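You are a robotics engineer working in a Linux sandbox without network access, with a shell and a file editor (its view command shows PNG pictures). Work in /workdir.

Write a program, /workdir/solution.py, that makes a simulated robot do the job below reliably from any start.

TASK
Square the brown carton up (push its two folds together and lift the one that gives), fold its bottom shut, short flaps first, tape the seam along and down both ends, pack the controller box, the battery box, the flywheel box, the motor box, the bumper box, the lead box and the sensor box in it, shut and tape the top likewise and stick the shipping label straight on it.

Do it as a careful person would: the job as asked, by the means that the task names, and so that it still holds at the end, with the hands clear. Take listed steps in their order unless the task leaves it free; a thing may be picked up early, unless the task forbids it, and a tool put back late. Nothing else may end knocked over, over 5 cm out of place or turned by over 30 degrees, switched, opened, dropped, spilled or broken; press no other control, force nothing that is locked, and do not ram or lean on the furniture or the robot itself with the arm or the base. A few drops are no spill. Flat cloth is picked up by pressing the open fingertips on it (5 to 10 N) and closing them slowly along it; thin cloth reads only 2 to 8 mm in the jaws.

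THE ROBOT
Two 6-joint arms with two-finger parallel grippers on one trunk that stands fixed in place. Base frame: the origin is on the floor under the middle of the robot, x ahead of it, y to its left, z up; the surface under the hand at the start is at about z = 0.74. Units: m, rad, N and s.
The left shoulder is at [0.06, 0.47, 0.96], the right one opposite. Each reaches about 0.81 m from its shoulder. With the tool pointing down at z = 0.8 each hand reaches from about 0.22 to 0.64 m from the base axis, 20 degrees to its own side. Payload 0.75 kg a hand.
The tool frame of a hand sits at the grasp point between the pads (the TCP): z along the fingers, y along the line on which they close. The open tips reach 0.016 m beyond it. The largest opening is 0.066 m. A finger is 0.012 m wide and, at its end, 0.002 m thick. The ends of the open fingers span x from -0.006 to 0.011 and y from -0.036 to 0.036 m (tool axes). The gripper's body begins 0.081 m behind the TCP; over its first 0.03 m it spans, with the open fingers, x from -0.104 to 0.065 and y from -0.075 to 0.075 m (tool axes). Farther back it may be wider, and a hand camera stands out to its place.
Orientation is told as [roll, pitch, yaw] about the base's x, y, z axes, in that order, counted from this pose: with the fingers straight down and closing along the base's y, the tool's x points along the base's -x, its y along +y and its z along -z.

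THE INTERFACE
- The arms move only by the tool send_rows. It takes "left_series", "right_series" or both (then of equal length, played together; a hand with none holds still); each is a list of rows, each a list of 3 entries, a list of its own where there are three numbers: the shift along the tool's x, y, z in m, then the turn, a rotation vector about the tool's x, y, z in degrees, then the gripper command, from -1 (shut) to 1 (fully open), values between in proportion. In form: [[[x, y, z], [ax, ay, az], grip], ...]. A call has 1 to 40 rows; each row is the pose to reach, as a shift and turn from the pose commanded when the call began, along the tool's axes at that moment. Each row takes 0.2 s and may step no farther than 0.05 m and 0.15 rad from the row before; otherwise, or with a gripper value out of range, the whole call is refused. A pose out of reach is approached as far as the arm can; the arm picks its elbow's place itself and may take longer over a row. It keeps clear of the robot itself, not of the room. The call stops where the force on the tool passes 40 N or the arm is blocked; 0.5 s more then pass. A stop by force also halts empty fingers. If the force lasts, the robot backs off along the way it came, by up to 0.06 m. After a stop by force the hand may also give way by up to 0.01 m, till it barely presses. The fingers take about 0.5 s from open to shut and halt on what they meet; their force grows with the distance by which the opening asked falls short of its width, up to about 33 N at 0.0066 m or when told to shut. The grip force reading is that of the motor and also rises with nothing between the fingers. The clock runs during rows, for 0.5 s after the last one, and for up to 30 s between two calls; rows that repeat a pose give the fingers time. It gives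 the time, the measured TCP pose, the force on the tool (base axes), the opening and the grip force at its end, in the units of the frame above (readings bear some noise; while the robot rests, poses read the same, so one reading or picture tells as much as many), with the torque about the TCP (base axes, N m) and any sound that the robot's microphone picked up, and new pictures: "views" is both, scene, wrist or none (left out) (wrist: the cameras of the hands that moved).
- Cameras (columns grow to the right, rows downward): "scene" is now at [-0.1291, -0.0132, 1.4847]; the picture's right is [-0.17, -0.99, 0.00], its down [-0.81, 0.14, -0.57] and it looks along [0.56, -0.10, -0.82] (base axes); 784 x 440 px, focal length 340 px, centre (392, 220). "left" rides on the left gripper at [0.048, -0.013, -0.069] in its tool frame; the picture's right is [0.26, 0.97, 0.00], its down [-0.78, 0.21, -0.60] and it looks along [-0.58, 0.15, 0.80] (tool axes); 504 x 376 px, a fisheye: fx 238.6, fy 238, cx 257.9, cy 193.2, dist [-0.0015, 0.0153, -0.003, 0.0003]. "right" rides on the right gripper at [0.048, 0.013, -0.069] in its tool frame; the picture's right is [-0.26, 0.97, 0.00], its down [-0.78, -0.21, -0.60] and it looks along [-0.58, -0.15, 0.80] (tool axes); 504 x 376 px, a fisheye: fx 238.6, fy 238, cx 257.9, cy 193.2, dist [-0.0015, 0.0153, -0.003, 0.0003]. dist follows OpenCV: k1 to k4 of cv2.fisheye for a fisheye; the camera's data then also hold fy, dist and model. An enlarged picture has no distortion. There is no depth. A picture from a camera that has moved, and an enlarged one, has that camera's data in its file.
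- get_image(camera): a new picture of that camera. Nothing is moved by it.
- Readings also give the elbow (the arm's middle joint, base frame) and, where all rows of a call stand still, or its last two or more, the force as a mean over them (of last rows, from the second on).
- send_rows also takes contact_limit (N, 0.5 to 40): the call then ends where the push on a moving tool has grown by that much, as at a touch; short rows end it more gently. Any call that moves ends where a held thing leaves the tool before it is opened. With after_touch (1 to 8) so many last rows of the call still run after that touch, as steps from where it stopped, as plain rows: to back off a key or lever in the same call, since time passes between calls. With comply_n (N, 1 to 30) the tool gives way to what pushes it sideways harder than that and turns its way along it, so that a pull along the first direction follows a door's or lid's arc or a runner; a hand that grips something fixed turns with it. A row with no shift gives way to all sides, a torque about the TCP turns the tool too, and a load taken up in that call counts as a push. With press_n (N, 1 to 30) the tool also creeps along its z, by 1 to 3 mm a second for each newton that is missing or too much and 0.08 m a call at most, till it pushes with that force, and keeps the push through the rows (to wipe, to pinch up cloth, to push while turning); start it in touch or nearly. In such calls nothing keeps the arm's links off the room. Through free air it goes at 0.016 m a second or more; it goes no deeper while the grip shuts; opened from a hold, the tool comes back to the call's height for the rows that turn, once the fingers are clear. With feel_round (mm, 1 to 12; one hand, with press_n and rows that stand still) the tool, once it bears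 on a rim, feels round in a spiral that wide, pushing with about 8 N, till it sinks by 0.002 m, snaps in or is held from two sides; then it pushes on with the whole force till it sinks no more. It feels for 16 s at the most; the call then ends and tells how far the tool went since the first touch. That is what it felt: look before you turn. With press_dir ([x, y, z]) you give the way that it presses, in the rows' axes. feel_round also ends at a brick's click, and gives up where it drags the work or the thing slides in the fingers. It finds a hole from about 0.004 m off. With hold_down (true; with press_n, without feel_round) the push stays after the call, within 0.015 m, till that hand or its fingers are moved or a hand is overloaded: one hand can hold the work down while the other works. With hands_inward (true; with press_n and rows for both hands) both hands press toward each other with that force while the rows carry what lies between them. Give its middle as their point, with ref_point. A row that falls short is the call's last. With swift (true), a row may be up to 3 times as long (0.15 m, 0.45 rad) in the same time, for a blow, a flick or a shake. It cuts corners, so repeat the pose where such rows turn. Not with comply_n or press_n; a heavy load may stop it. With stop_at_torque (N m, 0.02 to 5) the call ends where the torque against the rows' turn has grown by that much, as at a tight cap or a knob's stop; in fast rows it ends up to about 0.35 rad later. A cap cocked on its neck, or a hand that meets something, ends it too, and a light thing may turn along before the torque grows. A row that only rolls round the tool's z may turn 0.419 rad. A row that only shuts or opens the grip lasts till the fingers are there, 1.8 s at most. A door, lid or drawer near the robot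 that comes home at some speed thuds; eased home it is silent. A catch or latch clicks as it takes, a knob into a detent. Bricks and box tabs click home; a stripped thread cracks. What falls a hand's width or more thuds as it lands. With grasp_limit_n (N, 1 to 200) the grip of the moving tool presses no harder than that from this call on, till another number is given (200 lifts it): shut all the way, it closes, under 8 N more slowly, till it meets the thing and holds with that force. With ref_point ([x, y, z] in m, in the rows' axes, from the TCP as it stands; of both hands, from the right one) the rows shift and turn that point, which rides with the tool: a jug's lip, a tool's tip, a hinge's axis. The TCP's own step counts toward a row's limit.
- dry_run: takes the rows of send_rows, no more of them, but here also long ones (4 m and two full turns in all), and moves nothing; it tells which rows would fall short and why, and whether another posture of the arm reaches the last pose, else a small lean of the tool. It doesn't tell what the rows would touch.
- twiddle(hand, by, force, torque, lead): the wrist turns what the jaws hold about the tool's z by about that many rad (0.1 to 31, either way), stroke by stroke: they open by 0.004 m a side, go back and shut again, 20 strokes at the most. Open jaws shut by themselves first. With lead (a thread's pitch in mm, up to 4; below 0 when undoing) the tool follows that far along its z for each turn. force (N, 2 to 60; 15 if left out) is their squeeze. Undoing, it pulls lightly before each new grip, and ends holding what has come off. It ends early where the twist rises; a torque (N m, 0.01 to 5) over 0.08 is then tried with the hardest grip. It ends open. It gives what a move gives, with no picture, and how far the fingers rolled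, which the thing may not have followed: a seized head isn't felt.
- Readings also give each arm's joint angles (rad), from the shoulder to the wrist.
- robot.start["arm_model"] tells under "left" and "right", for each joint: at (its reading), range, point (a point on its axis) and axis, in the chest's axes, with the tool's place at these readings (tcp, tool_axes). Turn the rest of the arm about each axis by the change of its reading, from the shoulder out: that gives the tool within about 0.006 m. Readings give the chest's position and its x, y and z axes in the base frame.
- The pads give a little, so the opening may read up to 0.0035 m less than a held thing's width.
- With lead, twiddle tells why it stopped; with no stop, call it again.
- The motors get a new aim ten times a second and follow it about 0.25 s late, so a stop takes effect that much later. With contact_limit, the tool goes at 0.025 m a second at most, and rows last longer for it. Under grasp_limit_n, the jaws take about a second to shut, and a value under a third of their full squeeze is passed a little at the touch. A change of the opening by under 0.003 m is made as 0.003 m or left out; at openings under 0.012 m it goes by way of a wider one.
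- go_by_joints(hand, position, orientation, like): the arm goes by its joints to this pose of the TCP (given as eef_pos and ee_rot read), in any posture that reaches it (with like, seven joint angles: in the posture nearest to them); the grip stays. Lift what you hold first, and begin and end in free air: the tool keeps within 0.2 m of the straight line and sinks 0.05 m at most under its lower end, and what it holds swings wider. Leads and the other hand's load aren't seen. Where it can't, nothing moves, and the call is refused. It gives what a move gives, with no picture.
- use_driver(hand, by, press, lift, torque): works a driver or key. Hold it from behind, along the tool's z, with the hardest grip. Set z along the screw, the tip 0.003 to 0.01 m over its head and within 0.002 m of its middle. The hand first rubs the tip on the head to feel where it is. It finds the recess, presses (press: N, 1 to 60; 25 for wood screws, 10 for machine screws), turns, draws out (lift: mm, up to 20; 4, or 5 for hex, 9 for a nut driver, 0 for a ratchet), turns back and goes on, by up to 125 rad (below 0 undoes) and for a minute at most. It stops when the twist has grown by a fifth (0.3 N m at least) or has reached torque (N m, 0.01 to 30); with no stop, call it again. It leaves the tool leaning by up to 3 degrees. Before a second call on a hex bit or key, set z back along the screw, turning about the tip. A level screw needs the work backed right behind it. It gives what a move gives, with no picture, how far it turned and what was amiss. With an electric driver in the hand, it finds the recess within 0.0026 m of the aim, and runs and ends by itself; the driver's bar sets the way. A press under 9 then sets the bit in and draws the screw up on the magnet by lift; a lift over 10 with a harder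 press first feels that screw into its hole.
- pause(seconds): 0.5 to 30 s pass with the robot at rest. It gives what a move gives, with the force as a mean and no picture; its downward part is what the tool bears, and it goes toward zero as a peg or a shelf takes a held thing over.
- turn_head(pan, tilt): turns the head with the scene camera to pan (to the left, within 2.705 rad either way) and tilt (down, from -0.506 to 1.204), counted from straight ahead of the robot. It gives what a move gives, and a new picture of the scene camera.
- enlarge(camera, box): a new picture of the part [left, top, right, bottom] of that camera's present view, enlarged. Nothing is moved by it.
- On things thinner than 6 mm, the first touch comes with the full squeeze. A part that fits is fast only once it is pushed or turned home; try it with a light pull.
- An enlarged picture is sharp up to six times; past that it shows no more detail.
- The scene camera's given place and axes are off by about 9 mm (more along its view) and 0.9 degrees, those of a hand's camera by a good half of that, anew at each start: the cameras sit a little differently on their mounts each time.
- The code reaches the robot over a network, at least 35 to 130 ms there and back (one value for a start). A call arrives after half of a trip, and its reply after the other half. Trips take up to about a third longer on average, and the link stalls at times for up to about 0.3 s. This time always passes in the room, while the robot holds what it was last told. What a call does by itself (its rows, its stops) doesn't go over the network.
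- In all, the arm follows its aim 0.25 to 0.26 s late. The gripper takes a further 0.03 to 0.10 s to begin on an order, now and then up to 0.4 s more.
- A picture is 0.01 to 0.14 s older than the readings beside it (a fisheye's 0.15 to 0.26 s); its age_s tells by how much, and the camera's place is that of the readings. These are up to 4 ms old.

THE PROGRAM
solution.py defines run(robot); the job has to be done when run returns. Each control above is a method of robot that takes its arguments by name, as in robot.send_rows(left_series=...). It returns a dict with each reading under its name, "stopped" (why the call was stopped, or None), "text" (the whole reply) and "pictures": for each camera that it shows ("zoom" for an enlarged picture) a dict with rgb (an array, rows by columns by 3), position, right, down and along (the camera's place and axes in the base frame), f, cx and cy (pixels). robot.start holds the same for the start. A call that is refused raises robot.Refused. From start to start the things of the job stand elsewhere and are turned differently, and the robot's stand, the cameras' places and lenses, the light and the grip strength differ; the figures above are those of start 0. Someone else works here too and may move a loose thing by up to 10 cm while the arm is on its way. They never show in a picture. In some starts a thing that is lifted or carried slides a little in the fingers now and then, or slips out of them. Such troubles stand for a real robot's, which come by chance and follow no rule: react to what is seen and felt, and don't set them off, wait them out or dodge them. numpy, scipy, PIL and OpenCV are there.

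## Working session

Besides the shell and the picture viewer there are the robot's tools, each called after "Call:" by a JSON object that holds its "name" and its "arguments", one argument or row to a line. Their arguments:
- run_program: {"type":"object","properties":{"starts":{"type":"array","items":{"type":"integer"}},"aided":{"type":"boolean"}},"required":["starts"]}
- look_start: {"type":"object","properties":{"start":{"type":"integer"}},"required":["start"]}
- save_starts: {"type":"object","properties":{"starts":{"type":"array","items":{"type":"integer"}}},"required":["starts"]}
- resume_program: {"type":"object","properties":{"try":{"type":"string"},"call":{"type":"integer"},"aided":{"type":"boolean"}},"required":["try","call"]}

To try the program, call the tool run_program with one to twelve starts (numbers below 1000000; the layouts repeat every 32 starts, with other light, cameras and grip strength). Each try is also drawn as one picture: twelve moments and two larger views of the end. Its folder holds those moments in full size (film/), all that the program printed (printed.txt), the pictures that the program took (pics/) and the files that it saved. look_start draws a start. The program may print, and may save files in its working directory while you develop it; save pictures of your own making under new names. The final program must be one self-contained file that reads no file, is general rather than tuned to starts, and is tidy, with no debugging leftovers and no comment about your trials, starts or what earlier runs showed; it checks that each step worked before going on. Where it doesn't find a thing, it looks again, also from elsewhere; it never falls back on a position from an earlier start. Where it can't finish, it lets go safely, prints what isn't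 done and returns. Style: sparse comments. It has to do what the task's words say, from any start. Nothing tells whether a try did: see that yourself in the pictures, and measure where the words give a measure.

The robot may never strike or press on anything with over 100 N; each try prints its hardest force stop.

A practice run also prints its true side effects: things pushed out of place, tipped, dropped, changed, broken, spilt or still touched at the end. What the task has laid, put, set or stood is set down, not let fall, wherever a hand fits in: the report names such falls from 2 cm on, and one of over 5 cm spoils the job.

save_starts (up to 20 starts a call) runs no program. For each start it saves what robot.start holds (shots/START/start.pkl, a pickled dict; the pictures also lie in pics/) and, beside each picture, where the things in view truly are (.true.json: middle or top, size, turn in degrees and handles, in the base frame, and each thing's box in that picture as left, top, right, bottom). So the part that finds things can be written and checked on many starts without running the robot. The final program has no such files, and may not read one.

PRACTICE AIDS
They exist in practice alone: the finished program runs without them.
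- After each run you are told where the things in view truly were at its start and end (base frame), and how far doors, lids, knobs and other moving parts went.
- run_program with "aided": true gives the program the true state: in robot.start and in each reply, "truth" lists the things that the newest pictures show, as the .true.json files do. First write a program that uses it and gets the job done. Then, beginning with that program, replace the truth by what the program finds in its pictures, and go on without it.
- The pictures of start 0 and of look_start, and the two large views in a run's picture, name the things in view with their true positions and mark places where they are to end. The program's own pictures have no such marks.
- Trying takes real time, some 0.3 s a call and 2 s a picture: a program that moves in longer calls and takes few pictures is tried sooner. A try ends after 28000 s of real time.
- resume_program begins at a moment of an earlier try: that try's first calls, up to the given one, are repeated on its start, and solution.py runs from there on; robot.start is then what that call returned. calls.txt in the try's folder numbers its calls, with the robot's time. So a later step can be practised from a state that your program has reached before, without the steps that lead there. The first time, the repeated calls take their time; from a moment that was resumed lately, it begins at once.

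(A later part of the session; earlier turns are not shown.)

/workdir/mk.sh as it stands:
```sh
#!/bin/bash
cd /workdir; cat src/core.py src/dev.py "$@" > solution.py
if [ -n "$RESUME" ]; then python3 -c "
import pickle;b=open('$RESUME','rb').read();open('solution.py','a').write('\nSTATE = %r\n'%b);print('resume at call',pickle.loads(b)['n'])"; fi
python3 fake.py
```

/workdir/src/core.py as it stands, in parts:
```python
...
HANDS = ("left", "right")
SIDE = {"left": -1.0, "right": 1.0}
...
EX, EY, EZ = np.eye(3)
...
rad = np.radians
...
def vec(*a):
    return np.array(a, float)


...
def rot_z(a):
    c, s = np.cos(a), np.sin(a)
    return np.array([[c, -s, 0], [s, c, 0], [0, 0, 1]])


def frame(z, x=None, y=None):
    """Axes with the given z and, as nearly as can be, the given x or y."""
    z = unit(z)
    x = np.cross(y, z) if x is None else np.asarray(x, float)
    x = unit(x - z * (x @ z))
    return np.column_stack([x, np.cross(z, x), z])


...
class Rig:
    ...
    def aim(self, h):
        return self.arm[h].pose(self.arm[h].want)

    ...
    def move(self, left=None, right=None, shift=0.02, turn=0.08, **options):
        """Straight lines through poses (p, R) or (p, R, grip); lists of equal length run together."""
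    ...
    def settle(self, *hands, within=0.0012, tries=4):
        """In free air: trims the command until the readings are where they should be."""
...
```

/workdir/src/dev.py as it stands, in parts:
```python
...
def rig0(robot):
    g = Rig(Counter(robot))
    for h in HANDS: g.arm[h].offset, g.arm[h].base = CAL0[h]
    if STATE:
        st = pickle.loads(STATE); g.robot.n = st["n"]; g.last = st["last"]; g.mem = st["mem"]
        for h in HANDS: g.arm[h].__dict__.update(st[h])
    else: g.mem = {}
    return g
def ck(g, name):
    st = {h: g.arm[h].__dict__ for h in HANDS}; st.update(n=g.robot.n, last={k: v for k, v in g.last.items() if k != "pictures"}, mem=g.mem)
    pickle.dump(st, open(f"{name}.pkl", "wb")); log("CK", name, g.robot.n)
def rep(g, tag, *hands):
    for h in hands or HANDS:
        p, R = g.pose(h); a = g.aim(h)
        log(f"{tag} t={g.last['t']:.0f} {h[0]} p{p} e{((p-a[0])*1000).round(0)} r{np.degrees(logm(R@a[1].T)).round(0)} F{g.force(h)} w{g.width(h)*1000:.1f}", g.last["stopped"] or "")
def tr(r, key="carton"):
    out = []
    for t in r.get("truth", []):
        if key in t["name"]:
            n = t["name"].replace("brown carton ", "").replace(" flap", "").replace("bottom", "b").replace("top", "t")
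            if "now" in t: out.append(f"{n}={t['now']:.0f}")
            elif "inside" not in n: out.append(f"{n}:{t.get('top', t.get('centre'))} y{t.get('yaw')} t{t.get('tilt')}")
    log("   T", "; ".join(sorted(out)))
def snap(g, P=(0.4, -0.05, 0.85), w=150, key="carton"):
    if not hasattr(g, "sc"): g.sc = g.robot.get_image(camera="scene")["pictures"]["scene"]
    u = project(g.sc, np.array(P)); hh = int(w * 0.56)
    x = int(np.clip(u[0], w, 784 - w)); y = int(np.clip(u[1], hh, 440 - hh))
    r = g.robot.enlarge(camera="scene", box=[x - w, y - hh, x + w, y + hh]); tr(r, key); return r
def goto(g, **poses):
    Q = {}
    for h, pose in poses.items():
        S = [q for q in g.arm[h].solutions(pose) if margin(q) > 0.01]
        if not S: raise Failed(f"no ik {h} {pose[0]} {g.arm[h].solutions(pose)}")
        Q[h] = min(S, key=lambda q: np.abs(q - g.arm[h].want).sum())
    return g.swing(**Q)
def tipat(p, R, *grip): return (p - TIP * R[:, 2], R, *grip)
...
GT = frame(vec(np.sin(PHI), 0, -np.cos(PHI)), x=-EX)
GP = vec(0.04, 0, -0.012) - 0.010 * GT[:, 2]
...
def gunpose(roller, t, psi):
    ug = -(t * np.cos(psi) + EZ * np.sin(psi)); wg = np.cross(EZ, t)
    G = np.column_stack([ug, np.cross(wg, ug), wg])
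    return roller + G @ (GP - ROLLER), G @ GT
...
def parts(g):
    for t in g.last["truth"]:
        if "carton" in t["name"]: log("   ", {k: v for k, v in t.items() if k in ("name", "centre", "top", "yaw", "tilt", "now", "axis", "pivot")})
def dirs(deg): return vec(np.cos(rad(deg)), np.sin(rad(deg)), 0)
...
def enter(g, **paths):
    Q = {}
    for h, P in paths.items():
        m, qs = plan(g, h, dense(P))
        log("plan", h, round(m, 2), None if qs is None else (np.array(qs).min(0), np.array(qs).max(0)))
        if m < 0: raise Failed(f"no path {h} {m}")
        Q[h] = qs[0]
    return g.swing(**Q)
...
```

```bash
cd /workdir; cat src/core.py; cat src/dev.py
```

```text
import numpy as np
import cv2
from scipy.ndimage import gaussian_filter, map_coordinates
from scipy.optimize import least_squares
from scipy.spatial.transform import Rotation

HANDS = ("left", "right")
SIDE = {"left": -1.0, "right": 1.0}
TABLE = 0.74
TIP = 0.016
DOWN = np.diag([-1.0, 1.0, -1.0])
EX, EY, EZ = np.eye(3)
LIMITS = np.array([[-3.054, 3.054], [-1.815, 1.2217], [0.035, 3.106],
                   [-3.054, 3.054], [-1.832, 2.199], [-3.054, 3.054]])
rad = np.radians


class Failed(Exception):
    pass


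def vec(*a):
    return np.array(a, float)


def norm(v):
    return float(np.linalg.norm(v))


def unit(v):
    return np.asarray(v, float) / norm(v)


def wrap(a, period=2 * np.pi):
    return (a + period / 2) % period - period / 2


def expm(v):
    return cv2.Rodrigues(np.array(v, float))[0]


def logm(R):
    return Rotation.from_matrix(R).as_rotvec()


def rot_y(a):
    c, s = np.cos(a), np.sin(a)
    return np.array([[c, 0, s], [0, 1, 0], [-s, 0, c]])


def rot_z(a):
    c, s = np.cos(a), np.sin(a)
    return np.array([[c, -s, 0], [s, c, 0], [0, 0, 1]])


def frame(z, x=None, y=None):
    """Axes with the given z and, as nearly as can be, the given x or y."""
    z = unit(z)
    x = np.cross(y, z) if x is None else np.asarray(x, float)
    x = unit(x - z * (x @ z))
    return np.column_stack([x, np.cross(z, x), z])


def blend(a, b, t):
    return a[0] + (b[0] - a[0]) * t, a[1] @ expm(logm(a[1].T @ b[1]) * t)


# ---------------------------------------------------------------- kinematics

def shoulder(h):
    return vec(0.06, -0.47 * SIDE[h], 0.96)


def fk(h, q):
    """TCP, tool axes, elbow and wrist centre at the joint angles q."""
    s = SIDE[h]
    A = rot_z(s * q[0])
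    elbow = shoulder(h) + A @ rot_y(q[1]) @ vec(0.06, 0, 0.3)
    B = A @ rot_y(q[1] + q[2])
    wrist = elbow + 0.3 * B[:, 2]
    R = B @ rot_z(s * q[3]) @ rot_y(q[4]) @ rot_z(s * q[5])
    return wrist + 0.1997 * R[:, 2], R, elbow, wrist


def ik(h, p, R):
    s = SIDE[h]
    d = p - 0.1997 * R[:, 2] - shoulder(h)
    upper, fore, crank = np.hypot(0.06, 0.3), 0.3, np.arctan(0.2)
    c = (d @ d - upper ** 2 - fore ** 2) / (2 * upper * fore)
    if abs(c) > 1:
        return []
    bend, heading = np.arccos(c), np.arctan2(d[1], d[0])
    lean = (np.arctan2(np.hypot(d[0], d[1]), d[2]) - crank
            - np.arctan2(fore * np.sin(bend), upper + fore * np.cos(bend)))
    M = (rot_z(heading) @ rot_y(lean + bend + crank)).T @ R
    a, b, g = np.arctan2(M[1, 2], M[0, 2]), np.arccos(np.clip(M[2, 2], -1, 1)), np.arctan2(M[2, 1], -M[2, 0])
    arm = (s * heading, lean, bend + crank)
    return [vec(*arm, s * a, b, s * g), vec(*arm, wrap(s * a + np.pi), -b, wrap(s * g + np.pi))]


def margin(q):
    return float(np.min(np.minimum(q - LIMITS[:, 0], LIMITS[:, 1] - q)))


def jacobian(h, q):
    p, R, elbow, wrist = fk(h, q)
    s = SIDE[h]
    pitch = rot_z(s * q[0]) @ EY
    fore = unit(wrist - elbow)
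    axes = [s * EZ, pitch, pitch, s * fore, expm(fore * s * q[3]) @ pitch, s * R[:, 2]]
    points = [shoulder(h), shoulder(h), elbow, wrist, wrist, wrist]
    return np.array([np.r_[np.cross(a, p - o), a] for a, o in zip(axes, points)]).T


def shoulder_load(h, q):
    p, R, elbow, wrist = fk(h, q)
    out = rot_z(SIDE[h] * q[0]) @ EX
    reach = [(x - shoulder(h)) @ out for x in (elbow, wrist, wrist + 0.08 * R[:, 2])]
    return 9.81 * (0.93 * reach[0] + 0.45 * reach[1] + 0.8 * reach[2])


class Arm:
    """One arm: its calibration, and the model of its friction that turns wanted angles into commands."""

    def __init__(self, name, q):
        self.name = name
        self.offset = np.zeros(6)
        self.base = np.zeros(3)
        self.mount = np.zeros(6)
        self.want = q.copy()
        self.sent = q.copy()
        self.way = np.zeros(6)
        self.trim = np.zeros(6)
        self.grip = 1.0

    def pose(self, q):
        p, R = fk(self.name, q + self.offset)[:2]
        return p + self.base, R

    def solutions(self, pose):
        return [q - self.offset for q in ik(self.name, pose[0] - self.base, pose[1])]

    def solve(self, pose, near):
        found = self.solutions(pose)
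        if not found:
            return None
        found = [near + wrap(q - near) for q in found]
        return min(found, key=lambda q: np.abs(q - near).sum())

    def command(self, q):
        self.way = np.clip(self.way + (q - self.want) / 0.004, -1, 1)
        self.want = q.copy()
        load = shoulder_load(self.name, q)
        friction = vec(0.0035, 0.004 + 0.002 * abs(load), 0.009, 0.007, 0.0045, 0.005)
        sag = vec(0, 0.0033 * load, 0.004, 0, 0.001, 0)
        return np.clip(q + friction * self.way - sag + self.trim, LIMITS[:, 0] + 0.004, LIMITS[:, 1] - 0.004)


class Rig:
    """Moves the arms in true (calibrated) coordinates."""

    def __init__(self, robot):
        self.robot = robot
        self.last = robot.start
        self.arm = {h: Arm(h, self.joints(h)) for h in HANDS}

    def joints(self, h):
        return np.array(self.last[h + "_joint angles"], float)[[0, 1, 3, 4, 5, 6]]

    def pose(self, h):
        return self.arm[h].pose(self.joints(h))

    def aim(self, h):
        return self.arm[h].pose(self.arm[h].want)

    def width(self, h):
        return self.last[h + "_grip_width"]

    def force(self, h):
        return np.array(self.last[h + "_force"], float)

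    def play(self, tracks, **options):
        """Sends rows; tracks gives for each hand a list of (joint angles, grip). False if the robot stopped."""
        rows = {h: [] for h in tracks}
        before = {h: self.arm[h].sent for h in tracks}
        for step in zip(*tracks.values()):
            after = {h: self.arm[h].command(q) for h, (q, _) in zip(tracks, step)}
            parts = max(self.steps(h, before[h], after[h], 0.045, 0.135, 1) for h in tracks)
            for h, (q, grip) in zip(tracks, step):
                rows[h] += [(before[h] + (after[h] - before[h]) * k / parts, grip) for k in range(1, parts + 1)]
            before = after
        for i in range(0, len(next(iter(rows.values()))), 40):
            series = {}
            for h in tracks:
                p0, R0 = fk(h, self.arm[h].sent)[:2]
                series[h + "_series"] = []
                for q, grip in rows[h][i:i + 40]:
                    p, R = fk(h, q)[:2]
                    series[h + "_series"].append([(R0.T @ (p - p0)).tolist(),
                                                  np.degrees(logm(R0.T @ R)).tolist(), float(grip)])
                    self.arm[h].sent, self.arm[h].grip = q, grip
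            self.last = self.robot.send_rows(**series, **options)
            if self.last["stopped"]:
                for h in tracks:
                    arm = self.arm[h]
                    arm.want, arm.way, arm.trim = self.joints(h), np.zeros(6), np.zeros(6)
                    arm.sent = arm.want.copy()
                return False
        return True

    @staticmethod
    def steps(h, qa, qb, shift, turn, samples=12):
        poses = [fk(h, qa + (qb - qa) * k / samples) for k in range(samples + 1)]
        worst = max(max(norm(a[0] - b[0]) / shift, norm(logm(a[1].T @ b[1])) / turn) for a, b in zip(poses, poses[1:]))
        return max(1, int(np.ceil(samples * worst)))

    def swing(self, shift=0.035, turn=0.11, **goals):
        """Straight in the joints to these angles."""
        n = max(self.steps(h, self.arm[h].want, q, shift, turn) for h, q in goals.items()) + 2
        ease = [t - np.sin(2 * np.pi * t) / (4 * np.pi) for t in np.arange(1, n + 1) / n]
        return self.play({h: [(self.arm[h].want + (q - self.arm[h].want) * t, self.arm[h].grip) for t in ease]
                          for h, q in goals.items()})

    def move(self, left=None, right=None, shift=0.02, turn=0.08, **options):
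        """Straight lines through poses (p, R) or (p, R, grip); lists of equal length run together."""
        paths = {h: w if isinstance(w, list) else [w] for h, w in zip(HANDS, (left, right)) if w is not None}
        at = {h: self.aim(h) for h in paths}
        state = {h: (self.arm[h].want, self.arm[h].grip) for h in paths}
        tracks = {h: [] for h in paths}
        for leg in zip(*paths.values()):
            n = max(max(norm(to[0] - at[h][0]) / shift, norm(logm(at[h][1].T @ to[1])) / turn) for h, to in zip(paths, leg))
            n = max(1, int(np.ceil(n)))
            for h, to in zip(paths, leg):
                q, grip = state[h]
                goal = to[2] if len(to) > 2 else grip
                for k in range(1, n + 1):
                    q = self.arm[h].solve(blend(at[h], to, k / n), q)
                    if q is None or margin(q) < 0:
                        raise Failed(f"the {h} hand cannot reach {np.round(to[0], 3)}")
                    tracks[h].append((q, grip + (goal - grip) * k / n))
                at[h], state[h] = to[:2], (q, goal)
        return self.play(tracks, **options)

    def hold(self, rows=1, **grips):
        return self.play({h: [(self.arm[h].want, g)] * rows for h, g in grips.items()})

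    def settle(self, *hands, within=0.0012, tries=4):
        """In free air: trims the command until the readings are where they should be."""
        for _ in range(tries):
            off = [h for h in hands if norm(self.pose(h)[0] - self.aim(h)[0]) > within
                   or norm(logm(self.pose(h)[1].T @ self.aim(h)[1])) > 0.012]
            if not off:
                return
            for h in off:
                arm = self.arm[h]
                error = arm.want - self.joints(h)
                back = (error * arm.way < 0) & (np.abs(error) > 0.002)
                arm.trim = np.clip(arm.trim + np.where(back, 0.0, error), -0.08, 0.08)
                arm.way = np.where(back, arm.way + np.sign(error) * 1.2, arm.way)
            self.hold(**{h: self.arm[h].grip for h in off})


# ---------------------------------------------------------------- cameras

def project(pic, P):
    d = np.asarray(P, float) - pic["position"]
    x, y, z = d @ pic["right"], d @ pic["down"], d @ pic["along"]
    if pic.get("model") == "fisheye":
        r = np.hypot(x, y) + 1e-12
        t, k = np.arctan2(r, z), pic["dist"]
        t = t * (1 + k[0] * t ** 2 + k[1] * t ** 4 + k[2] * t ** 6 + k[3] * t ** 8)
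        return np.stack([pic["cx"] + pic["f"] * t * x / r, pic["cy"] + pic["fy"] * t * y / r], -1)
    return np.stack([pic["cx"] + pic["f"] * x / z, pic["cy"] + pic["f"] * y / z], -1)

# ---- dev helpers
import json, pickle
np.set_printoptions(precision=3, suppress=True, linewidth=170)
def log(*a):
    with open("log.txt", "a") as f: print(*a, file=f)
CAL0 = {"left": (rad([0.6,0.7,-0.6,-3.4,-0.9,-1.4]), vec(-0.009,-0.005,0)), "right": (rad([0.5,-0.1,0.2,-0.7,-0.7,-2.6]), vec(0,-0.001,0.002))}
STATE = None
class Counter:
    def __init__(self, robot, n=0): self.r, self.n, self.start, self.Refused = robot, n, robot.start, robot.Refused
    def __getattr__(self, name):
        f = getattr(self.r, name)
        def call(**k):
            self.n += 1
            r = f(**k)
            for line in r.get("text", "").split("\n"):
                if line.strip() and "allow a turn" not in line and "stops so far" not in line and not line.startswith(("t:", "left_", "right_", "chest", "head", "truth")) and "png" not in line and name not in ("enlarge", "get_image"): log(f"   #{self.n} {name}: {line[:400]}")
            return r
        return call
def rig0(robot):
    g = Rig(Counter(robot))
    for h in HANDS: g.arm[h].offset, g.arm[h].base = CAL0[h]
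    if STATE:
        st = pickle.loads(STATE); g.robot.n = st["n"]; g.last = st["last"]; g.mem = st["mem"]
        for h in HANDS: g.arm[h].__dict__.update(st[h])
    else: g.mem = {}
    return g
def ck(g, name):
    st = {h: g.arm[h].__dict__ for h in HANDS}; st.update(n=g.robot.n, last={k: v for k, v in g.last.items() if k != "pictures"}, mem=g.mem)
    pickle.dump(st, open(f"{name}.pkl", "wb")); log("CK", name, g.robot.n)
def rep(g, tag, *hands):
    for h in hands or HANDS:
        p, R = g.pose(h); a = g.aim(h)
        log(f"{tag} t={g.last['t']:.0f} {h[0]} p{p} e{((p-a[0])*1000).round(0)} r{np.degrees(logm(R@a[1].T)).round(0)} F{g.force(h)} w{g.width(h)*1000:.1f}", g.last["stopped"] or "")
def tr(r, key="carton"):
    out = []
    for t in r.get("truth", []):
        if key in t["name"]:
            n = t["name"].replace("brown carton ", "").replace(" flap", "").replace("bottom", "b").replace("top", "t")
            if "now" in t: out.append(f"{n}={t['now']:.0f}")
            elif "inside" not in n: out.append(f"{n}:{t.get('top', t.get('centre'))} y{t.get('yaw')} t{t.get('tilt')}")
    log("   T", "; ".join(sorted(out)))
def snap(g, P=(0.4, -0.05, 0.85), w=150, key="carton"):
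    if not hasattr(g, "sc"): g.sc = g.robot.get_image(camera="scene")["pictures"]["scene"]
    u = project(g.sc, np.array(P)); hh = int(w * 0.56)
    x = int(np.clip(u[0], w, 784 - w)); y = int(np.clip(u[1], hh, 440 - hh))
    r = g.robot.enlarge(camera="scene", box=[x - w, y - hh, x + w, y + hh]); tr(r, key); return r
def goto(g, **poses):
    Q = {}
    for h, pose in poses.items():
        S = [q for q in g.arm[h].solutions(pose) if margin(q) > 0.01]
        if not S: raise Failed(f"no ik {h} {pose[0]} {g.arm[h].solutions(pose)}")
        Q[h] = min(S, key=lambda q: np.abs(q - g.arm[h].want).sum())
    return g.swing(**Q)
def tipat(p, R, *grip): return (p - TIP * R[:, 2], R, *grip)
def plan(g, h, poses):
    best = (-9, None); A = g.arm[h]
    for q in A.solutions(poses[0]):
        Q = [q]
        for p in poses[1:]:
            q = A.solve(p, Q[-1])
            if q is None: return -9, None
            Q.append(q)
        m = min(margin(q) for q in Q)
        if m > best[0]: best = (m, Q)
    return best
PHI = rad(36)
GT = frame(vec(np.sin(PHI), 0, -np.cos(PHI)), x=-EX)
GP = vec(0.04, 0, -0.012) - 0.010 * GT[:, 2]
ROLLER = vec(0.229, -0.037, 0)
def gunpose(roller, t, psi):
    ug = -(t * np.cos(psi) + EZ * np.sin(psi)); wg = np.cross(EZ, t)
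    G = np.column_stack([ug, np.cross(wg, ug), wg])
    return roller + G @ (GP - ROLLER), G @ GT
def heard(g):
    s = g.last["text"]
    for line in s.split("\n"):
        if any(k in line.lower() for k in ("sound", "heard", "micro")): log("   HEARD", line[:200])
def cam(g, h, box=None):
    return g.robot.enlarge(camera=h, box=box) if box else g.robot.get_image(camera=h)
HALF = vec(0.124, 0.089, 0.0505)
def carry_paths(g, a, b, turn, axis, off, line, pitch, lift, squeeze=0.009, n=18):
    """a, b: (centre, K); axis: world unit vector at the start pointing from the left hand to the right; off, line: world at the start"""
    half = abs(a[1].T @ axis) @ HALF
    rest = logm(b[1] @ (expm(axis * turn) @ a[1]).T)
    out = {}
    for h in HANDS:
        best = (-9,)
        for flip in (1, -1):
            def at(t, gap, up=0.0):
                s = np.clip((t - 0.12) / 0.76, 0, 1)
                Q = expm(rest * s) @ expm(axis * turn * s)
                c = a[0] + (b[0] - a[0]) * s + EZ * (lift * min(1, t / 0.2, (1 - t) / 0.2) + up)
                y = Q @ line; inward = -SIDE[h] * (Q @ axis)
                side = Q @ np.cross(axis, line)
                k = pitch[0] + (pitch[1] - pitch[0]) * s
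                z = inward * np.cos(k) - side * np.sin(k)
                return tipat(c + Q @ off - inward * (half + gap), frame(z, y=flip * y))
            P = [at(0, 0.035, 0.06), at(0, 0.03), at(0, 0.005)] + [at(t, -squeeze) for t in np.linspace(0, 1, n)] + [at(1, 0.02), at(1, 0.035, 0.06)]
            m, Q = plan(g, h, P)
            if Q is None: continue
            low = min(min((p + R @ vec(x, y, -0.09))[2] for x, y in ((-0.115, 0), (0.065, 0), (0, 0.075), (0, -0.075))) for p, R in P) - TABLE
            score = min(m, 0.3) + 3 * min(low, 0.07) + 0.2 * min(np.abs(np.array(Q)[:, 4]).min(), 0.4)
            log(h, flip, round(m, 2), round(low, 3), np.abs(np.array(Q)[:, 4]).min().round(2))
            if score > best[0]: best = (score, P, Q)
        if len(best) < 2: raise Failed("no carry " + h)
        out[h] = best
    return out
def carry(g, *args, **k):
    o = carry_paths(g, *args, **k); P = {h: o[h][1] for h in HANDS}
    g.hold(left=1, right=1)
    g.swing(**{h: o[h][2][0] for h in HANDS})
    g.move(**{h: P[h][1:3] for h in HANDS}); rep(g, "near")
    g.move(**{h: P[h][3] for h in HANDS}, shift=0.004); rep(g, "grip"); snap(g)
    g.move(**{h: P[h][4:12] for h in HANDS}, shift=0.015); rep(g, "mid"); snap(g)
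    g.move(**{h: P[h][12:-2] for h in HANDS}, shift=0.012); rep(g, "end"); snap(g)
    g.move(**{h: P[h][-2:] for h in HANDS}, shift=0.008); snap(g)
def parts(g):
    for t in g.last["truth"]:
        if "carton" in t["name"]: log("   ", {k: v for k, v in t.items() if k in ("name", "centre", "top", "yaw", "tilt", "now", "axis", "pivot")})
def dirs(deg): return vec(np.cos(rad(deg)), np.sin(rad(deg)), 0)
def T(g, n): return [t for t in g.last["truth"] if t["name"] == "brown carton " + n][0]
def dense(P, shift=0.02, turn=0.1):
    out = [P[0][:2]]
    for a, b in zip(P, P[1:]):
        n = max(1, int(np.ceil(max(norm(a[0] - b[0]) / shift, norm(logm(a[1].T @ b[1])) / turn))))
        out += [blend(a, b, k / n) for k in range(1, n + 1)]
    return out
def enter(g, **paths):
    Q = {}
    for h, P in paths.items():
        m, qs = plan(g, h, dense(P))
        log("plan", h, round(m, 2), None if qs is None else (np.array(qs).min(0), np.array(qs).max(0)))
        if m < 0: raise Failed(f"no path {h} {m}")
        Q[h] = qs[0]
    return g.swing(**Q)
def tapes(g):
    for t in g.last.get("truth", []):
        if "tape" in t["name"]: log("   ", {k: v for k, v in t.items() if k != "box"})
EYE = {h: (vec(0.048, 0.013 * SIDE[h], -0.069), frame(vec(-0.58, -0.15 * SIDE[h], 0.80), x=vec(-0.26 * SIDE[h], 0.97, 0))) for h in HANDS}
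def lookat(g, h, target, eye):
    best = (-9,)
    for a in range(0, 360, 20):
        z = unit(target - eye); C = frame(z, x=EZ + 0.01 * EX) @ rot_z(rad(a)); R = C @ EYE[h][1].T; p = eye - R @ EYE[h][0]
        for q in g.arm[h].solutions((p, R)):
            low = min((p + R @ vec(*k))[2] for k in ((-0.115, 0, -0.1), (0, 0.075, -0.09), (0, -0.075, -0.09), (0, 0, 0.016)))
            s = min(margin(q), 0.3) + min(abs(q[4]), 0.4) - 0.05 * np.abs(q - g.arm[h].want).sum() + 3 * min(low - 0.82, 0)
            if margin(q) > 0.03 and q[4] > 0.2 and s > best[0]: best = (s, q)
    if len(best) < 2: raise Failed("no look")
    g.swing(**{h: best[1]}); g.hold(2, **{h: g.arm[h].grip})
def roller(g):
    p, R = g.pose("right"); G = R @ GT.T
    return p + G @ (ROLLER - GP)
def true_roller(g, t):
    k = [k for k in g.last.get("truth", []) if "tape gun" in k["name"]]
    if not k: return vec(0, 0, 0), 0
    o, m = np.array(k[0]["handles"][0]), np.array(k[0]["centre"]); d = m - o
    psi = np.arctan2(-d[2], -d @ t) + np.arctan2(0.0175, 0.0935)
    ug = -(t * np.cos(psi) + EZ * np.sin(psi)); vg = np.cross(np.cross(EZ, t), ug)
    return m + 0.1355 * ug - 0.0545 * vg, np.degrees(psi)
def stroker(g, c, t):
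    def at(s, z, psi): return gunpose(c + s * t + (z + 0.004) * EZ, t, rad(psi))
    def go(*L, shift=0.003):
        for k in L:
            g.move(right=at(*k), shift=shift, turn=0.03); r = roller(g) - c; tr_, ps = true_roller(g, t); tr_ = tr_ - c
            log(k, f"s{r @ t:.3f} z{r[2] - 0.004:.3f} true s{tr_ @ t:.3f} z{tr_[2]:.3f} w{tr_ @ np.cross(EZ, t):.3f} psi{ps:.0f} {[(k_['yaw'], k_['tilt']) for k_ in g.last.get('truth', []) if 'tape gun' in k_['name']]} F{g.force('right') @ t:.1f} {g.force('right')[2]:.1f} w{g.width('right') * 1000:.1f}")
    return at, go
```

```bash
cd /workdir; for f in e13 e14 e16 e18 e21 e22 e28; do echo "=== $f"; cat exp/$f.py; done
```

```text
=== e13
def T(g, n): return [t for t in g.last["truth"] if t["name"] == "brown carton " + n][0]
def run(robot):
    g = rig0(robot); robot = g.robot
    g.last = robot.turn_head(pan=0, tilt=0.85)
    a = rad(-94.4); u = vec(np.cos(a), np.sin(a), 0); v = vec(-u[1], u[0], 0)
    o = vec(0.402, -0.029, TABLE) - 0.12 * u
    def tool(h, lean): return frame(-EZ * np.cos(rad(lean)) - SIDE[h] * u * np.sin(rad(lean)), x=-u)
    L, R = tool("left", 27), tool("right", -10)
    g.hold(left=-1, right=-1)
    goto(g, left=tipat(o - 0.014 * u + 0.05 * EZ, L), right=tipat(o + 0.428 * u + 0.05 * EZ, R))
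    g.move(left=tipat(o - 0.014 * u + 0.007 * EZ, L), right=tipat(o + 0.428 * u + 0.007 * EZ, R), shift=0.01); g.settle(*HANDS)
    def go(d, tl):
        e = u * np.cos(rad(tl)) + EZ * np.sin(rad(tl))
        return g.move(left=tipat(o + (d * 0.5 - 0.004) * u, L), right=tipat(o + (0.42 - d * 0.5) * e + 0.002 * EZ, R), shift=0.004)
    tip = lambda h: g.pose(h)[0] + TIP * g.pose(h)[1][:, 2]
    go(-0.012, 0); go(0.008, 0); go(0.012, 3)
    for d in np.arange(0.018, 0.07, 0.006):
        go(d, 3); al = T(g, "left wall")["now"]
        if al > 6: break
    def poses(al, squeeze, down):
        A = o + u * np.interp(al, [10, 90], [0.012, 0.13]); e = u * np.cos(rad(al)) + EZ * np.sin(rad(al))
        C = A + 0.244 * u + 0.17 * e + 0.008 * EZ
        lp = A + 0.003 * EZ + u * (squeeze / 2 - 0.006)
        R = tool("right", np.interp(al, [30, 90, 115, 150], [-10, -27, -27, -10]))
        rp = C + R @ vec(-0.011, 0, 0.014) - squeeze / 2 * u - down * unit(e + EZ)
        return tipat(lp, tool("left", np.interp(al, [35, 90], [27, 50]))), tipat(rp, R)
    for als in ([25, 30, 40, 50], [60, 70], [80, 90]):
        P = [poses(al, np.interp(al, [25, 60], [0.016, 0.008]), np.interp(al, [70, 90], [0, 0.006])) for al in als]
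        g.move(left=[p[0] for p in P], right=[p[1] for p in P], shift=0.008); rep(g, f"a{als[-1]}"); snap(g)
    g.move(right=poses(97, 0.004, 0.012)[1], shift=0.005); rep(g, "pre"); snap(g)
    lp, lR = g.aim("left")
    g.move(left=(lp - 0.03 * u + 0.002 * EZ, lR), shift=0.005); g.move(left=[(lp - 0.05 * u + 0.04 * EZ, lR), (lp - 0.16 * u + 0.16 * EZ, lR)]); rep(g, "leftoff", "right"); snap(g)
    ck(g, "a90")
    for als in ([100, 110, 120], [130, 140], [150, 160, 168]):
        g.move(right=[poses(al, 0, np.interp(al, [130, 160], [0.012, 0.004]))[1] for al in als], shift=0.008); rep(g, f"a{als[-1]}", "right"); snap(g)
    g.move(right=[poses(al, 0, 0.0)[1] for al in range(160, 79, -10)], shift=0.01); rep(g, "back", "right"); snap(g)
    p, R = g.aim("right"); g.move(right=(p + 0.05 * u + 0.05 * EZ, R)); snap(g)
    g.last = robot.pause(seconds=20); tr(g.last)
    ck(g, "square")
=== e14
def run(robot):
    g = rig0(robot); robot = g.robot
    a = rad(-94.4); u = vec(np.cos(a), np.sin(a), 0); v = vec(-u[1], u[0], 0)
    o = vec(0.402, -0.029, TABLE) - 0.12 * u
    def tool(h, lean): return frame(-EZ * np.cos(rad(lean)) - SIDE[h] * u * np.sin(rad(lean)), x=-u)
    lp, lR = g.aim("left"); g.move(left=(lp + 0.12 * EZ - 0.05 * u, lR))
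    def pose(al, down, back):
        A = o + u * (0.13 + back); e = u * np.cos(rad(al)) + EZ * np.sin(rad(al))
        C = A + 0.244 * u + 0.17 * e + 0.008 * EZ
        R = tool("right", np.interp(al, [90, 110, 140, 160], [-27, -42, -42, -25]))
        return tipat(C + R @ vec(-0.011, 0, 0.014) - down * EZ, R)
    def rel(top):
        out = []
        for al in range(top, 59, -10):
            g.move(right=pose(al, 0.004 if al > 90 else 0, 0.0), shift=0.01); out.append((al, [t["now"] for t in g.last["truth"] if t["name"].endswith("right wall")][0]))
        log(out)
    snap(g); g.last = robot.pause(seconds=20); tr(g.last); rel(90)
    g.move(right=[pose(al, np.interp(al, [80, 100], [0, 0.012]), 0) for al in range(70, 121, 10)], shift=0.008); tr(g.last)
    g.last = robot.pause(seconds=10); tr(g.last); rel(110); snap(g)
=== e16
def run(robot):
    g = rig0(robot); robot = g.robot
    p, R = g.aim("right"); g.move(right=(p + 0.12 * EZ + vec(0, -0.04, 0), R))
    u = dirs(-97); v = np.cross(EZ, u)
    c0 = vec(0.403, -0.082, 0.829); c1 = vec(0.33, -0.07, 0.8765)
    def hand(h, c, turn, back, k, grip):
        Q = expm(-u * rad(turn))
        z = v * np.cos(rad(k)) - EZ * np.sin(rad(k))
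        return (c + Q @ (SIDE[h] * 0.122 * u - (0.112 + back) * v + (0.048 + 0.3 * back) * EZ), frame(z, y=-u), grip)
    def both(*a, **k): return {h: hand(h, *a, **k) for h in HANDS}
    def leg(L): return [both(c0 + (c1 - c0) * vec(1, 1, 0) * t / 90 + EZ * dz, t, 0, 15 + t * 75 / 90, -1) for t, dz in L]
    S = [[both(c0 + 0.08 * EZ, 0, 0.075, 35, 0.6), both(c0, 0, 0.055, 18, 0.6), both(c0, 0, 0, 15, 0.6)],
         leg([(0, 0.03), (10, 0.06), (20, 0.08)]), leg([(t, 0.095) for t in (30, 40, 50, 60)]), leg([(70, 0.09), (80, 0.08), (90, 0.07)]), leg([(90, 0.047)]), [both(c1, 90, 0.045, 80, 0.3)]]
    g.hold(left=0.6, right=0.6)
    enter(g, **{h: [p[h] for s in S for p in s] for h in HANDS})
    for i, s in enumerate(S):
        g.move(**{h: [p[h] for p in s] for h in HANDS}, shift=0.012)
        if i in (0, 4): g.settle(*HANDS)
        if i == 0: g.hold(3, left=-1, right=-1)
        if i == 4: g.hold(3, left=0.3, right=0.3)
        rep(g, f"s{i}"); snap(g)
    parts(g); ck(g, "stood")
=== e18
def run(robot):
    g = rig0(robot); robot = g.robot
    for h in HANDS: g.arm[h].trim[:] = 0
    u = dirs(-98); c = vec(0.391, -0.080, 0.923)
    def hand(h, th, r=0.062, out=0.0):
        o = SIDE[h] * u; th_ = rad(th)
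        e = EZ * np.cos(th_) - o * np.sin(th_); n = o * np.cos(th_) + EZ * np.sin(th_)
        lean = rad(np.interp(th, [0, 60, 90, 135], [50, 35, 25, 15]))
        return tipat(c + 0.120 * o + r * e + (0.005 + out) * n, frame(-EZ * np.cos(lean) - o * np.sin(lean), x=-o), -1)
    def both(L, **k): return {h: [hand(h, t, **k) for t in L] for h in HANDS}
    g.move(**{h: (g.aim(h)[0] + SIDE[h] * u * 0.0 + 0.01 * EZ, g.aim(h)[1]) for h in HANDS})
    enter(g, **{h: [hand(h, 0, r=0.13, out=0.04)] + [hand(h, t) for t in range(0, 140, 10)] for h in HANDS})
    g.move(**both([0], out=0.025)); g.settle(*HANDS); snap(g)
    g.move(**both(range(0, 51, 10)), shift=0.008); rep(g, "50"); snap(g)
    g.move(**both(range(60, 91, 10)), shift=0.008); rep(g, "90"); snap(g)
    g.move(**both(range(80, 0, -10)), shift=0.008); tr(g.last)
    g.move(**both(range(10, 121, 10)), shift=0.008); rep(g, "120"); snap(g)
    g.move(**both([130, 140]), shift=0.008); rep(g, "140"); snap(g)
    g.last = robot.pause(seconds=6); tr(g.last)
    g.move(**both(range(130, 40, -10)), shift=0.008); snap(g)
    g.move(**both([30], r=0.12, out=0.03)); g.last = robot.pause(seconds=10); snap(g); ck(g, "short")
=== e21
def run(robot):
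    g = rig0(robot); robot = g.robot
    u = dirs(-97.5); c = vec(0.390, -0.078, 0.923)
    def hand(h, th, r=0.062, out=0.0):
        o = SIDE[h] * u; th_ = rad(th)
        e = EZ * np.cos(th_) - o * np.sin(th_); n = o * np.cos(th_) + EZ * np.sin(th_)
        lean = rad(np.interp(th, [0, 60, 90, 135], [50, 35, 25, 15]))
        return tipat(c + 0.120 * o + r * e + (0.005 + out) * n, frame(-EZ * np.cos(lean) - o * np.sin(lean), x=-o), -1)
    def both(L, **k): return {h: [hand(h, t, **k) for t in L] for h in HANDS}
    g.move(**both([60]))
    for top, wait in ((148, 0), (148, 10), (148, 30), (148, 60)):
        g.move(**both(list(range(70, 141, 10)) + [top]), shift=0.008); rep(g, "top"); snap(g)
        for _ in range(wait // 10): g.last = robot.pause(seconds=10)
        tr(g.last)
        g.move(**both(range(140, 50, -10)), shift=0.008); snap(g)
        g.last = robot.pause(seconds=10); tr(g.last)
    g.move(**both([30], r=0.12, out=0.03)); ck(g, "short")
=== e22
def yaw(g):
    robot = g.robot
    c0, c1, a0, a1 = vec(0.390, -0.077, 0.9905), vec(0.38, -0.13, 0.9905), 83, 20
    def pinch(t, up=0.0, grip=-1):
        a = a0 + (a1 - a0) * t; c = c0 + (c1 - c0) * t
        lean = rad(20 * (1 - t))
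        return (c + 0.088 * dirs(a - 90) - 0.02 * dirs(a) + up * EZ, frame(-EZ * np.cos(lean) + dirs(a) * np.sin(lean), y=dirs(a + 90)), grip)
    lp, lR = g.aim("left"); g.move(left=(lp + vec(-0.05, 0.12, 0.03), lR))
    rp, rR = g.aim("right"); g.move(right=(rp + vec(0, 0, 0.04), rR, 0.3))
    P = [pinch(0, 0.05, 0.3), pinch(0, 0, 0.3)]; Q = [pinch(t, 0.002) for t in np.linspace(0, 1, 13)]
    enter(g, right=P + Q); g.move(right=P[1], shift=0.01); g.settle("right"); g.hold(3, right=-1); rep(g, "pinch", "right")
    g.move(right=Q[:7], shift=0.008, turn=0.04); rep(g, "half", "right")
    g.move(right=Q[7:], shift=0.008, turn=0.04); rep(g, "end", "right")
    g.hold(3, right=0.3); g.move(right=pinch(1, 0.07, 0.3)); ck(g, "yawed")
def run(robot):
    g = rig0(robot); robot = g.robot; yaw(g)
    t = dirs(200); w = dirs(-70); c = vec(0.3755, -0.132, 0.927)
    def hand(h, th, r=0.062, out=0.0):
        o = SIDE[h] * w; th_ = rad(th)
        e = EZ * np.cos(th_) - o * np.sin(th_); n = o * np.cos(th_) + EZ * np.sin(th_)
        lean = rad(np.interp(th, [0, 90], [60, 48] if h == "left" else [50, 35]))
        return tipat(c + 0.0865 * o + r * e + (0.005 + out) * n + t * (0.05 if h == "left" else 0), frame(-EZ * np.cos(lean) - o * np.sin(lean), x=o), 1 if h == "left" else 0.3)
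    def both(L, **k): return {h: [hand(h, t, **k) for t in L] for h in HANDS}
    def hold(up, s=0.06):
        o = dirs(150); lean = rad(50)
        return tipat(c + s * t + (0.004 + up) * EZ, frame(-EZ * np.cos(lean) - o * np.sin(lean), x=o), 1)
    g.hold(left=1)
    enter(g, **{h: [hand(h, 0, r=0.14, out=0.04)] + [hand(h, t) for t in range(0, 100, 10)] + ([hold(0)] if h == "left" else []) for h in HANDS})
    g.move(**both([0], out=0.025)); g.settle(*HANDS); snap(g)
    g.move(**both(range(0, 61, 10)), shift=0.008); rep(g, "60"); snap(g)
    if g.last["stopped"]: return
    g.move(**both([70, 80, 90, 100]), shift=0.008); rep(g, "100"); snap(g)
    g.move(left=[hand("left", 85), hold(0.008)], shift=0.008); snap(g)
    g.move(left=hold(-0.008), shift=0.004); rep(g, "hold"); snap(g)
    g.move(right=[hand("right", 80), hand("right", 45, r=0.12, out=0.03)]); rep(g, "off"); snap(g)
    G = rot_z(rad(-13)); o = vec(0.367, -0.428, 0.769)
    R = G @ GT; p = o + G @ GP
    g.hold(right=1); goto(g, right=(p + 0.2 * EZ, R))
    g.move(right=(p + 0.04 * EZ, R)); g.settle("right")
    snap(g, o + G @ vec(0.15, 0, 0), w=50, key='tape')
    g.move(right=(p, R), shift=0.01); g.settle("right")
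    g.hold(3, right=-1)
    g.move(right=(p + 0.27 * EZ, R), shift=0.02); rep(g, "gun"); snap(g); ck(g, "gun")
    A = c - 0.124 * t
    enter(g, right=[gunpose(A - 0.035 * t + 0.03 * EZ, t, rad(60)), gunpose(A - 0.012 * t - 0.04 * EZ, t, rad(70)), gunpose(c + 0.02 * EZ, t, rad(60)), gunpose(c + 0.136 * t - 0.04 * EZ, t, rad(45))])
    g.settle("right"); rep(g, "ready"); snap(g, w=200, key="tape"); snap(g, A + 0.1 * EZ, w=70, key="tape"); cam(g, "left"); cam(g, "right"); ck(g, "ready")
=== e28
def run(robot):
    g = rig0(robot); robot = g.robot
    t = dirs(202); c = vec(0.374, -0.129, 0.931)
    def look(): snap(g, c + 0.12 * t - 0.0 * EZ, 70, "brown carton wall")
    at, go = stroker(g, c, -t)
    go((-0.16, -0.045, 135), shift=0.01)
    for s in (-0.133, -0.126, -0.119, -0.112):
        go(*[(s, z, 135) for z in (-0.045, -0.03, -0.018, -0.006, 0.006)]); go((-0.15, 0.0, 135), (-0.15, -0.05, 135), shift=0.01); look()
    go((-0.19, -0.045, 135), shift=0.01); look()
```

```bash
cd /workdir; cat an4.py an7.py tools.py fake.py; ls start0 start0/pics shots/0
```

```text
exec(open('src/core.py').read()); exec(open('src/dev.py').read())
BODY = np.array([(0,0.075,-0.09),(0,-0.075,-0.09),(0,0.075,-0.12),(0,-0.075,-0.12),(-0.115,0.02,-0.09),(-0.115,-0.02,-0.09),(0.065,0,-0.08),(0,0,-0.2)])
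def track(h, poses):
    best=(-9,None)
    A=Arm(h,np.zeros(6))
    deck=min(min(max(k[2]-0.845, k[0]-0.2) for k in p+BODY@R.T) for p,R in poses)
    for q in A.solutions(poses[0]):
        Q=[q]
        for p in poses[1:]:
            q=A.solve(p,Q[-1])
            if q is None: return -9,None
            Q.append(q)
        Q=np.array(Q)
        m=min(margin(q) for q in Q); m=min(m,np.abs(Q[:,4]).min()-0.15, Q[:,2].min()-0.45, deck*10)
        if m>best[0]: best=(m,Q)
    return best
def tw(roller,t,pt,pc):
    p,R=gunpose(roller,t,rad(pt)); return p, expm(np.cross(EZ,t)*-rad(pc-pt))@R
def stroke(c,t,top,a=(80,97),b=(35,15)):
    P=[]; e=0.134
    for z in np.linspace(-0.06,0.0,3): P.append(tw(c-e*t+(top+z)*EZ,t,*a))
    for s in np.linspace(-e,e,10): P.append(gunpose(c+s*t+(top+0.012)*EZ,t,rad(np.interp(s,[-e,e],[a[0],b[0]]))))
    for z in np.linspace(0,-0.06,4): P.append(tw(c+e*t+(top+z)*EZ,t,*b))
    return P
if __name__=="__main__":
  for top in (0.845,0.93):
    print('top',top)
    for x in (0.32,0.36,0.40,0.44):
      for y in (0.0,-0.06,-0.12,-0.18,-0.24):
        L=[(a,track('right',stroke(vec(x,y,0),dirs(a),top))[0]) for a in range(90,221,10)]
        print(x,y,' '.join(f"{a}:{m:.2f}" for a,m in L if m>-0.05))
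exec(open('an4.py').read().split('if __name__')[0])
for top in (.931,.845):
  for (x,y,d) in ((.38,-.12,140),(.38,-.12,155)):
    c=vec(x,y,0); t=dirs(d); print(top,x,y,d)
    for s,z,psi in ((-.134,-.04,140),(-.134,0,110),(-.12,.012,90),(-.1,.012,60),(-.1,.012,30),(0,.012,120),(0,.012,90),(0,.012,60),(0,.012,30),(.12,.012,120),(.12,.012,90),(.12,.012,60),(.12,.012,35),(.13,0,18),(.11,-.01,18)):
        S=ik('right',*gunpose(c+s*t+(top+z)*EZ,t,rad(psi)))
        print('   ',s,z,psi,np.degrees(S[0]).round(0) if S else None)
import json
exec(open('/workdir/src/core.py').read()); exec(open('/workdir/src/dev.py').read())
from PIL import Image
def load(f):
    d=json.load(open(f.replace('.png','.json')))
    for k in ('position','right','down','along'): d[k]=np.array(d[k])
    d['rgb']=np.array(Image.open(f).convert('RGB')); return d
def plane(pic,o,a,b,A,B,s,grid=0.02,gain=1.0):
    """picture of the plane o + u a + v b; u to the right in A, v upward in B"""
    us=np.arange(A[0],A[1],s); vs=np.arange(B[1],B[0],-s)
    V,U=np.meshgrid(vs,us,indexing='ij'); uv=project(pic,o+U[...,None]*a+V[...,None]*b).astype(np.float32)
    im=np.clip(cv2.remap(pic['rgb'],uv[...,0]-.5,uv[...,1]-.5,cv2.INTER_CUBIC)*gain,0,255).astype(np.uint8)
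    for v in np.arange(np.ceil(B[0]/grid)*grid,B[1],grid):
        r=int(round((B[1]-v)/s)); im[r:r+1,::6]=(0,255,255); cv2.putText(im,f'{v:.2f}',(0,r),0,0.35,(0,255,255))
    for u in np.arange(np.ceil(A[0]/grid)*grid,A[1],grid):
        c=int(round((u-A[0])/s)); im[::6,c:c+1]=(0,255,255); cv2.putText(im,f'{u:.2f}',(c,10),0,0.3,(0,255,255))
    return im
def ortho(pic,z,x0,x1,y0,y1,s): return plane(pic,vec(0,0,z),-EY,EX,(-y1,-y0),(x0,x1),s)
# offline check of solution.py: perfect tracking, no physics
import pickle, sys, copy, os, traceback, json, glob
import numpy as np
os.makedirs('/tmp/fake',exist_ok=True); os.chdir('/tmp/fake')
if os.path.exists('log.txt'): os.remove('log.txt')
S={}; exec(open('/workdir/solution.py').read(),S)
class R:
    class Refused(Exception): pass
    def __init__(s,n):
        s.start=pickle.load(open(f'/workdir/shots/{n}/start.pkl','rb'))
        d=json.load(open(f'/workdir/shots/{n}/pics/000_scene.true.json')); s.start['truth']=d if isinstance(d,list) else d['things']
        s.now=copy.copy(s.start); s.now['stopped']=None; s.now['text']=''; s.n=0
        if S.get('STATE'): s.now=pickle.loads(S['STATE'])['last']
    def send_rows(s,**k):
        s.now=copy.copy(s.now); s.n+=1
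        for h in ('left','right'):
            if h+'_series' not in k: continue
            J=np.array(s.now[h+'_joint angles'],float); q=J[[0,1,3,4,5,6]]; p0,R0=S['fk'](h,q)[:2]; A=S['Arm'](h,q)
            for sh,tu,g in k[h+'_series']:
                q2=A.solve((p0+R0@np.array(sh),R0@S['expm'](np.radians(tu))),q)
                if q2 is None or S['margin'](q2)<-1e-3: print('FAKE: out of reach',h,s.n)
                else: q=q2
            J[[0,1,3,4,5,6]]=q; s.now[h+'_joint angles']=J.tolist(); s.now[h+'_grip_width']=0.033*(g+1); n=len(k[h+'_series'])
        s.now['t']+=0.2*n+0.6
        return s.now
    def __getattr__(s,name):
        def f(**k):
            r=copy.copy(s.now); r['pictures']=dict(s.start['pictures']); r['pictures']['zoom']=r['pictures']['scene']; return r
        return f
r=R(int(sys.argv[1]) if len(sys.argv)>1 else 0)
try: S['run'](r); print('fake ok',r.n,'calls',round(r.now['t']),'s')
except Exception: print('\n'.join(traceback.format_exc().split('\n')[-9:]))
shots/0:
pics
start.pkl

start0:
pics

start0/pics:
000_left.json
000_left.png
000_right.json
000_right.png
000_scene.json
000_scene.png
```

View /workdir/start0/pics/000_scene.png

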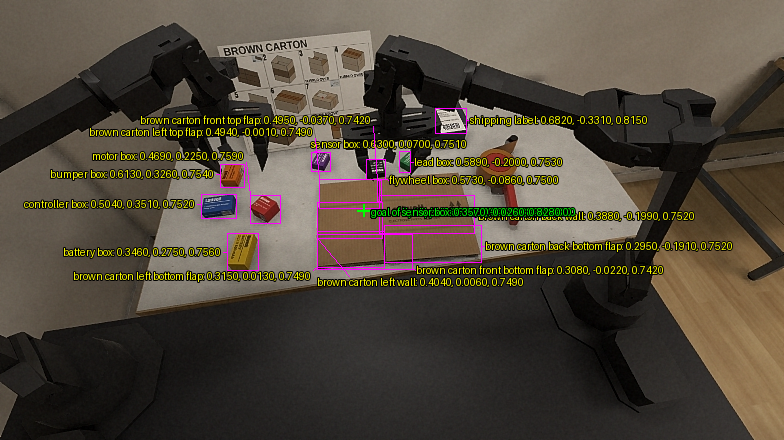

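```bash
cd /workdir; cat > exp/e29.py <<'E'
def yaw(g):
    c0, c1, a0, a1 = vec(0.391, -0.077, 0.9905), vec(0.39, -0.12, 0.9905), 83, 140
    def pinch(t, up=0.0, grip=-1):
        a = a0 + (a1 - a0) * t; c = c0 + (c1 - c0) * t
        lean = rad(20 * (1 - t))
        return (c + 0.088 * dirs(a + 90) + up * EZ, frame(-EZ * np.cos(lean) + dirs(a) * np.sin(lean), y=dirs(a + 90)), grip)
    lp, lR = g.aim("left"); g.move(left=(lp + vec(-0.05, 0.12, 0.03), lR))
    rp, rR = g.aim("right"); g.move(right=(rp + vec(0, 0, 0.04), rR, 0.3))
    P = [pinch(0, 0.05, 0.3), pinch(0, 0, 0.3)]; Q = [pinch(t, 0.002) for t in np.linspace(0, 1, 13)]
    enter(g, right=P + Q); g.move(right=P[1], shift=0.01); g.settle("right"); g.hold(3, right=-1); rep(g, "pinch", "right")
    g.move(right=Q, shift=0.008, turn=0.04); rep(g, "end", "right")
    g.hold(3, right=0.3); g.move(right=pinch(1, 0.07, 0.3)); tr(g.last); ck(g, "yawed")
def run(robot):
    g = rig0(robot); robot = g.robot; yaw(g)
    t = dirs(140); w = dirs(230); c = vec(0.39, -0.12, 0.927)
    def hand(h, th, r=0.062, out=0.0):
        o = SIDE[h] * w; th_ = rad(th)
        e = EZ * np.cos(th_) - o * np.sin(th_); n = o * np.cos(th_) + EZ * np.sin(th_)
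        lean = rad(np.interp(th, [0, 90], [55, 48] if h == "left" else [50, 35]))
        frm = dirs(np.interp(th, [0, 90], [85, 100])) if h == "left" else o
        return tipat(c + 0.0865 * o + r * e + (0.005 + out) * n + t * (0.07 if h == "left" else 0.02), frame(-EZ * np.cos(lean) - frm * np.sin(lean), x=frm), -1 if h == "left" else 0.3)
    def both(L, **k): return {h: [hand(h, t, **k) for t in L] for h in HANDS}
    def hold(up, s=0.07):
        o = dirs(125); lean = rad(45)
        return tipat(c + s * t + (0.004 + up) * EZ, frame(-EZ * np.cos(lean) - o * np.sin(lean), x=o), 1)
    g.hold(left=-1)
    enter(g, **{h: [hand(h, 0, r=0.14, out=0.04)] + [hand(h, t) for t in range(0, 100, 10)] + ([hold(0)] if h == "left" else []) for h in HANDS})
    g.move(**both([0], out=0.025)); g.settle(*HANDS); snap(g)
    g.move(**both(range(0, 61, 10)), shift=0.008); rep(g, "60"); snap(g)
    if g.last["stopped"]: return
    g.move(**both([70, 80, 90, 100]), shift=0.008); rep(g, "100"); snap(g)
    g.last = robot.pause(seconds=8)
    g.move(left=[hand("left", 85), hold(0.010)], shift=0.008); snap(g)
    g.move(left=hold(-0.016), shift=0.004); rep(g, "hold"); snap(g)
    g.move(right=[hand("right", 80), hand("right", 45, r=0.12, out=0.03)]); rep(g, "off"); snap(g)
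    G = rot_z(rad(-13)); o = vec(0.367, -0.428, 0.769)
    R = G @ GT; p = o + G @ GP
    g.hold(right=1); goto(g, right=(p + 0.2 * EZ, R))
    g.move(right=(p + 0.04 * EZ, R)); g.settle("right")
    g.move(right=(p, R), shift=0.01); g.settle("right")
    g.hold(3, right=-1)
    g.move(right=(p + 0.27 * EZ, R), shift=0.02); rep(g, "gun"); snap(g, key="tape"); ck(g, "gun")
    A = c - 0.124 * t
    enter(g, right=[gunpose(A - 0.05 * t + 0.0 * EZ, t, rad(135)), gunpose(A - 0.012 * t - 0.05 * EZ, t, rad(140)), gunpose(A + 0.02 * EZ, t, rad(120)), gunpose(c + 0.1 * t + 0.02 * EZ, t, rad(110))])
    g.settle("right"); rep(g, "ready"); snap(g, w=200, key="tape"); parts(g); ck(g, "ready")
E
RESUME=runs/030_start0/short.pkl ./mk.sh exp/e29.py; cat /tmp/fake/log.txt | grep plan
```

```text
resume at call 133
fake ok 38 calls 463 s
plan right 0.81 (array([ 0.795,  0.137,  1.454,  0.012,  1.058, -1.594]), array([ 0.952,  0.201,  1.63 ,  0.214,  1.387, -0.48 ]))
plan left 0.78 (array([ 0.589,  0.371,  1.282, -0.248,  0.353, -1.486]), array([1.115, 0.44 , 1.591, 1.098, 1.122, 0.427]))
plan right 0.73 (array([ 0.825, -0.573,  2.048,  0.042,  0.236, -0.083]), array([0.842, 0.046, 2.379, 0.123, 0.575, 0.001]))
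plan right 0.43 (array([-0.082, -0.087,  0.834, -2.45 , -1.404, -0.798]), array([ 0.654,  0.777,  1.785, -1.895, -0.608, -0.376]))
```

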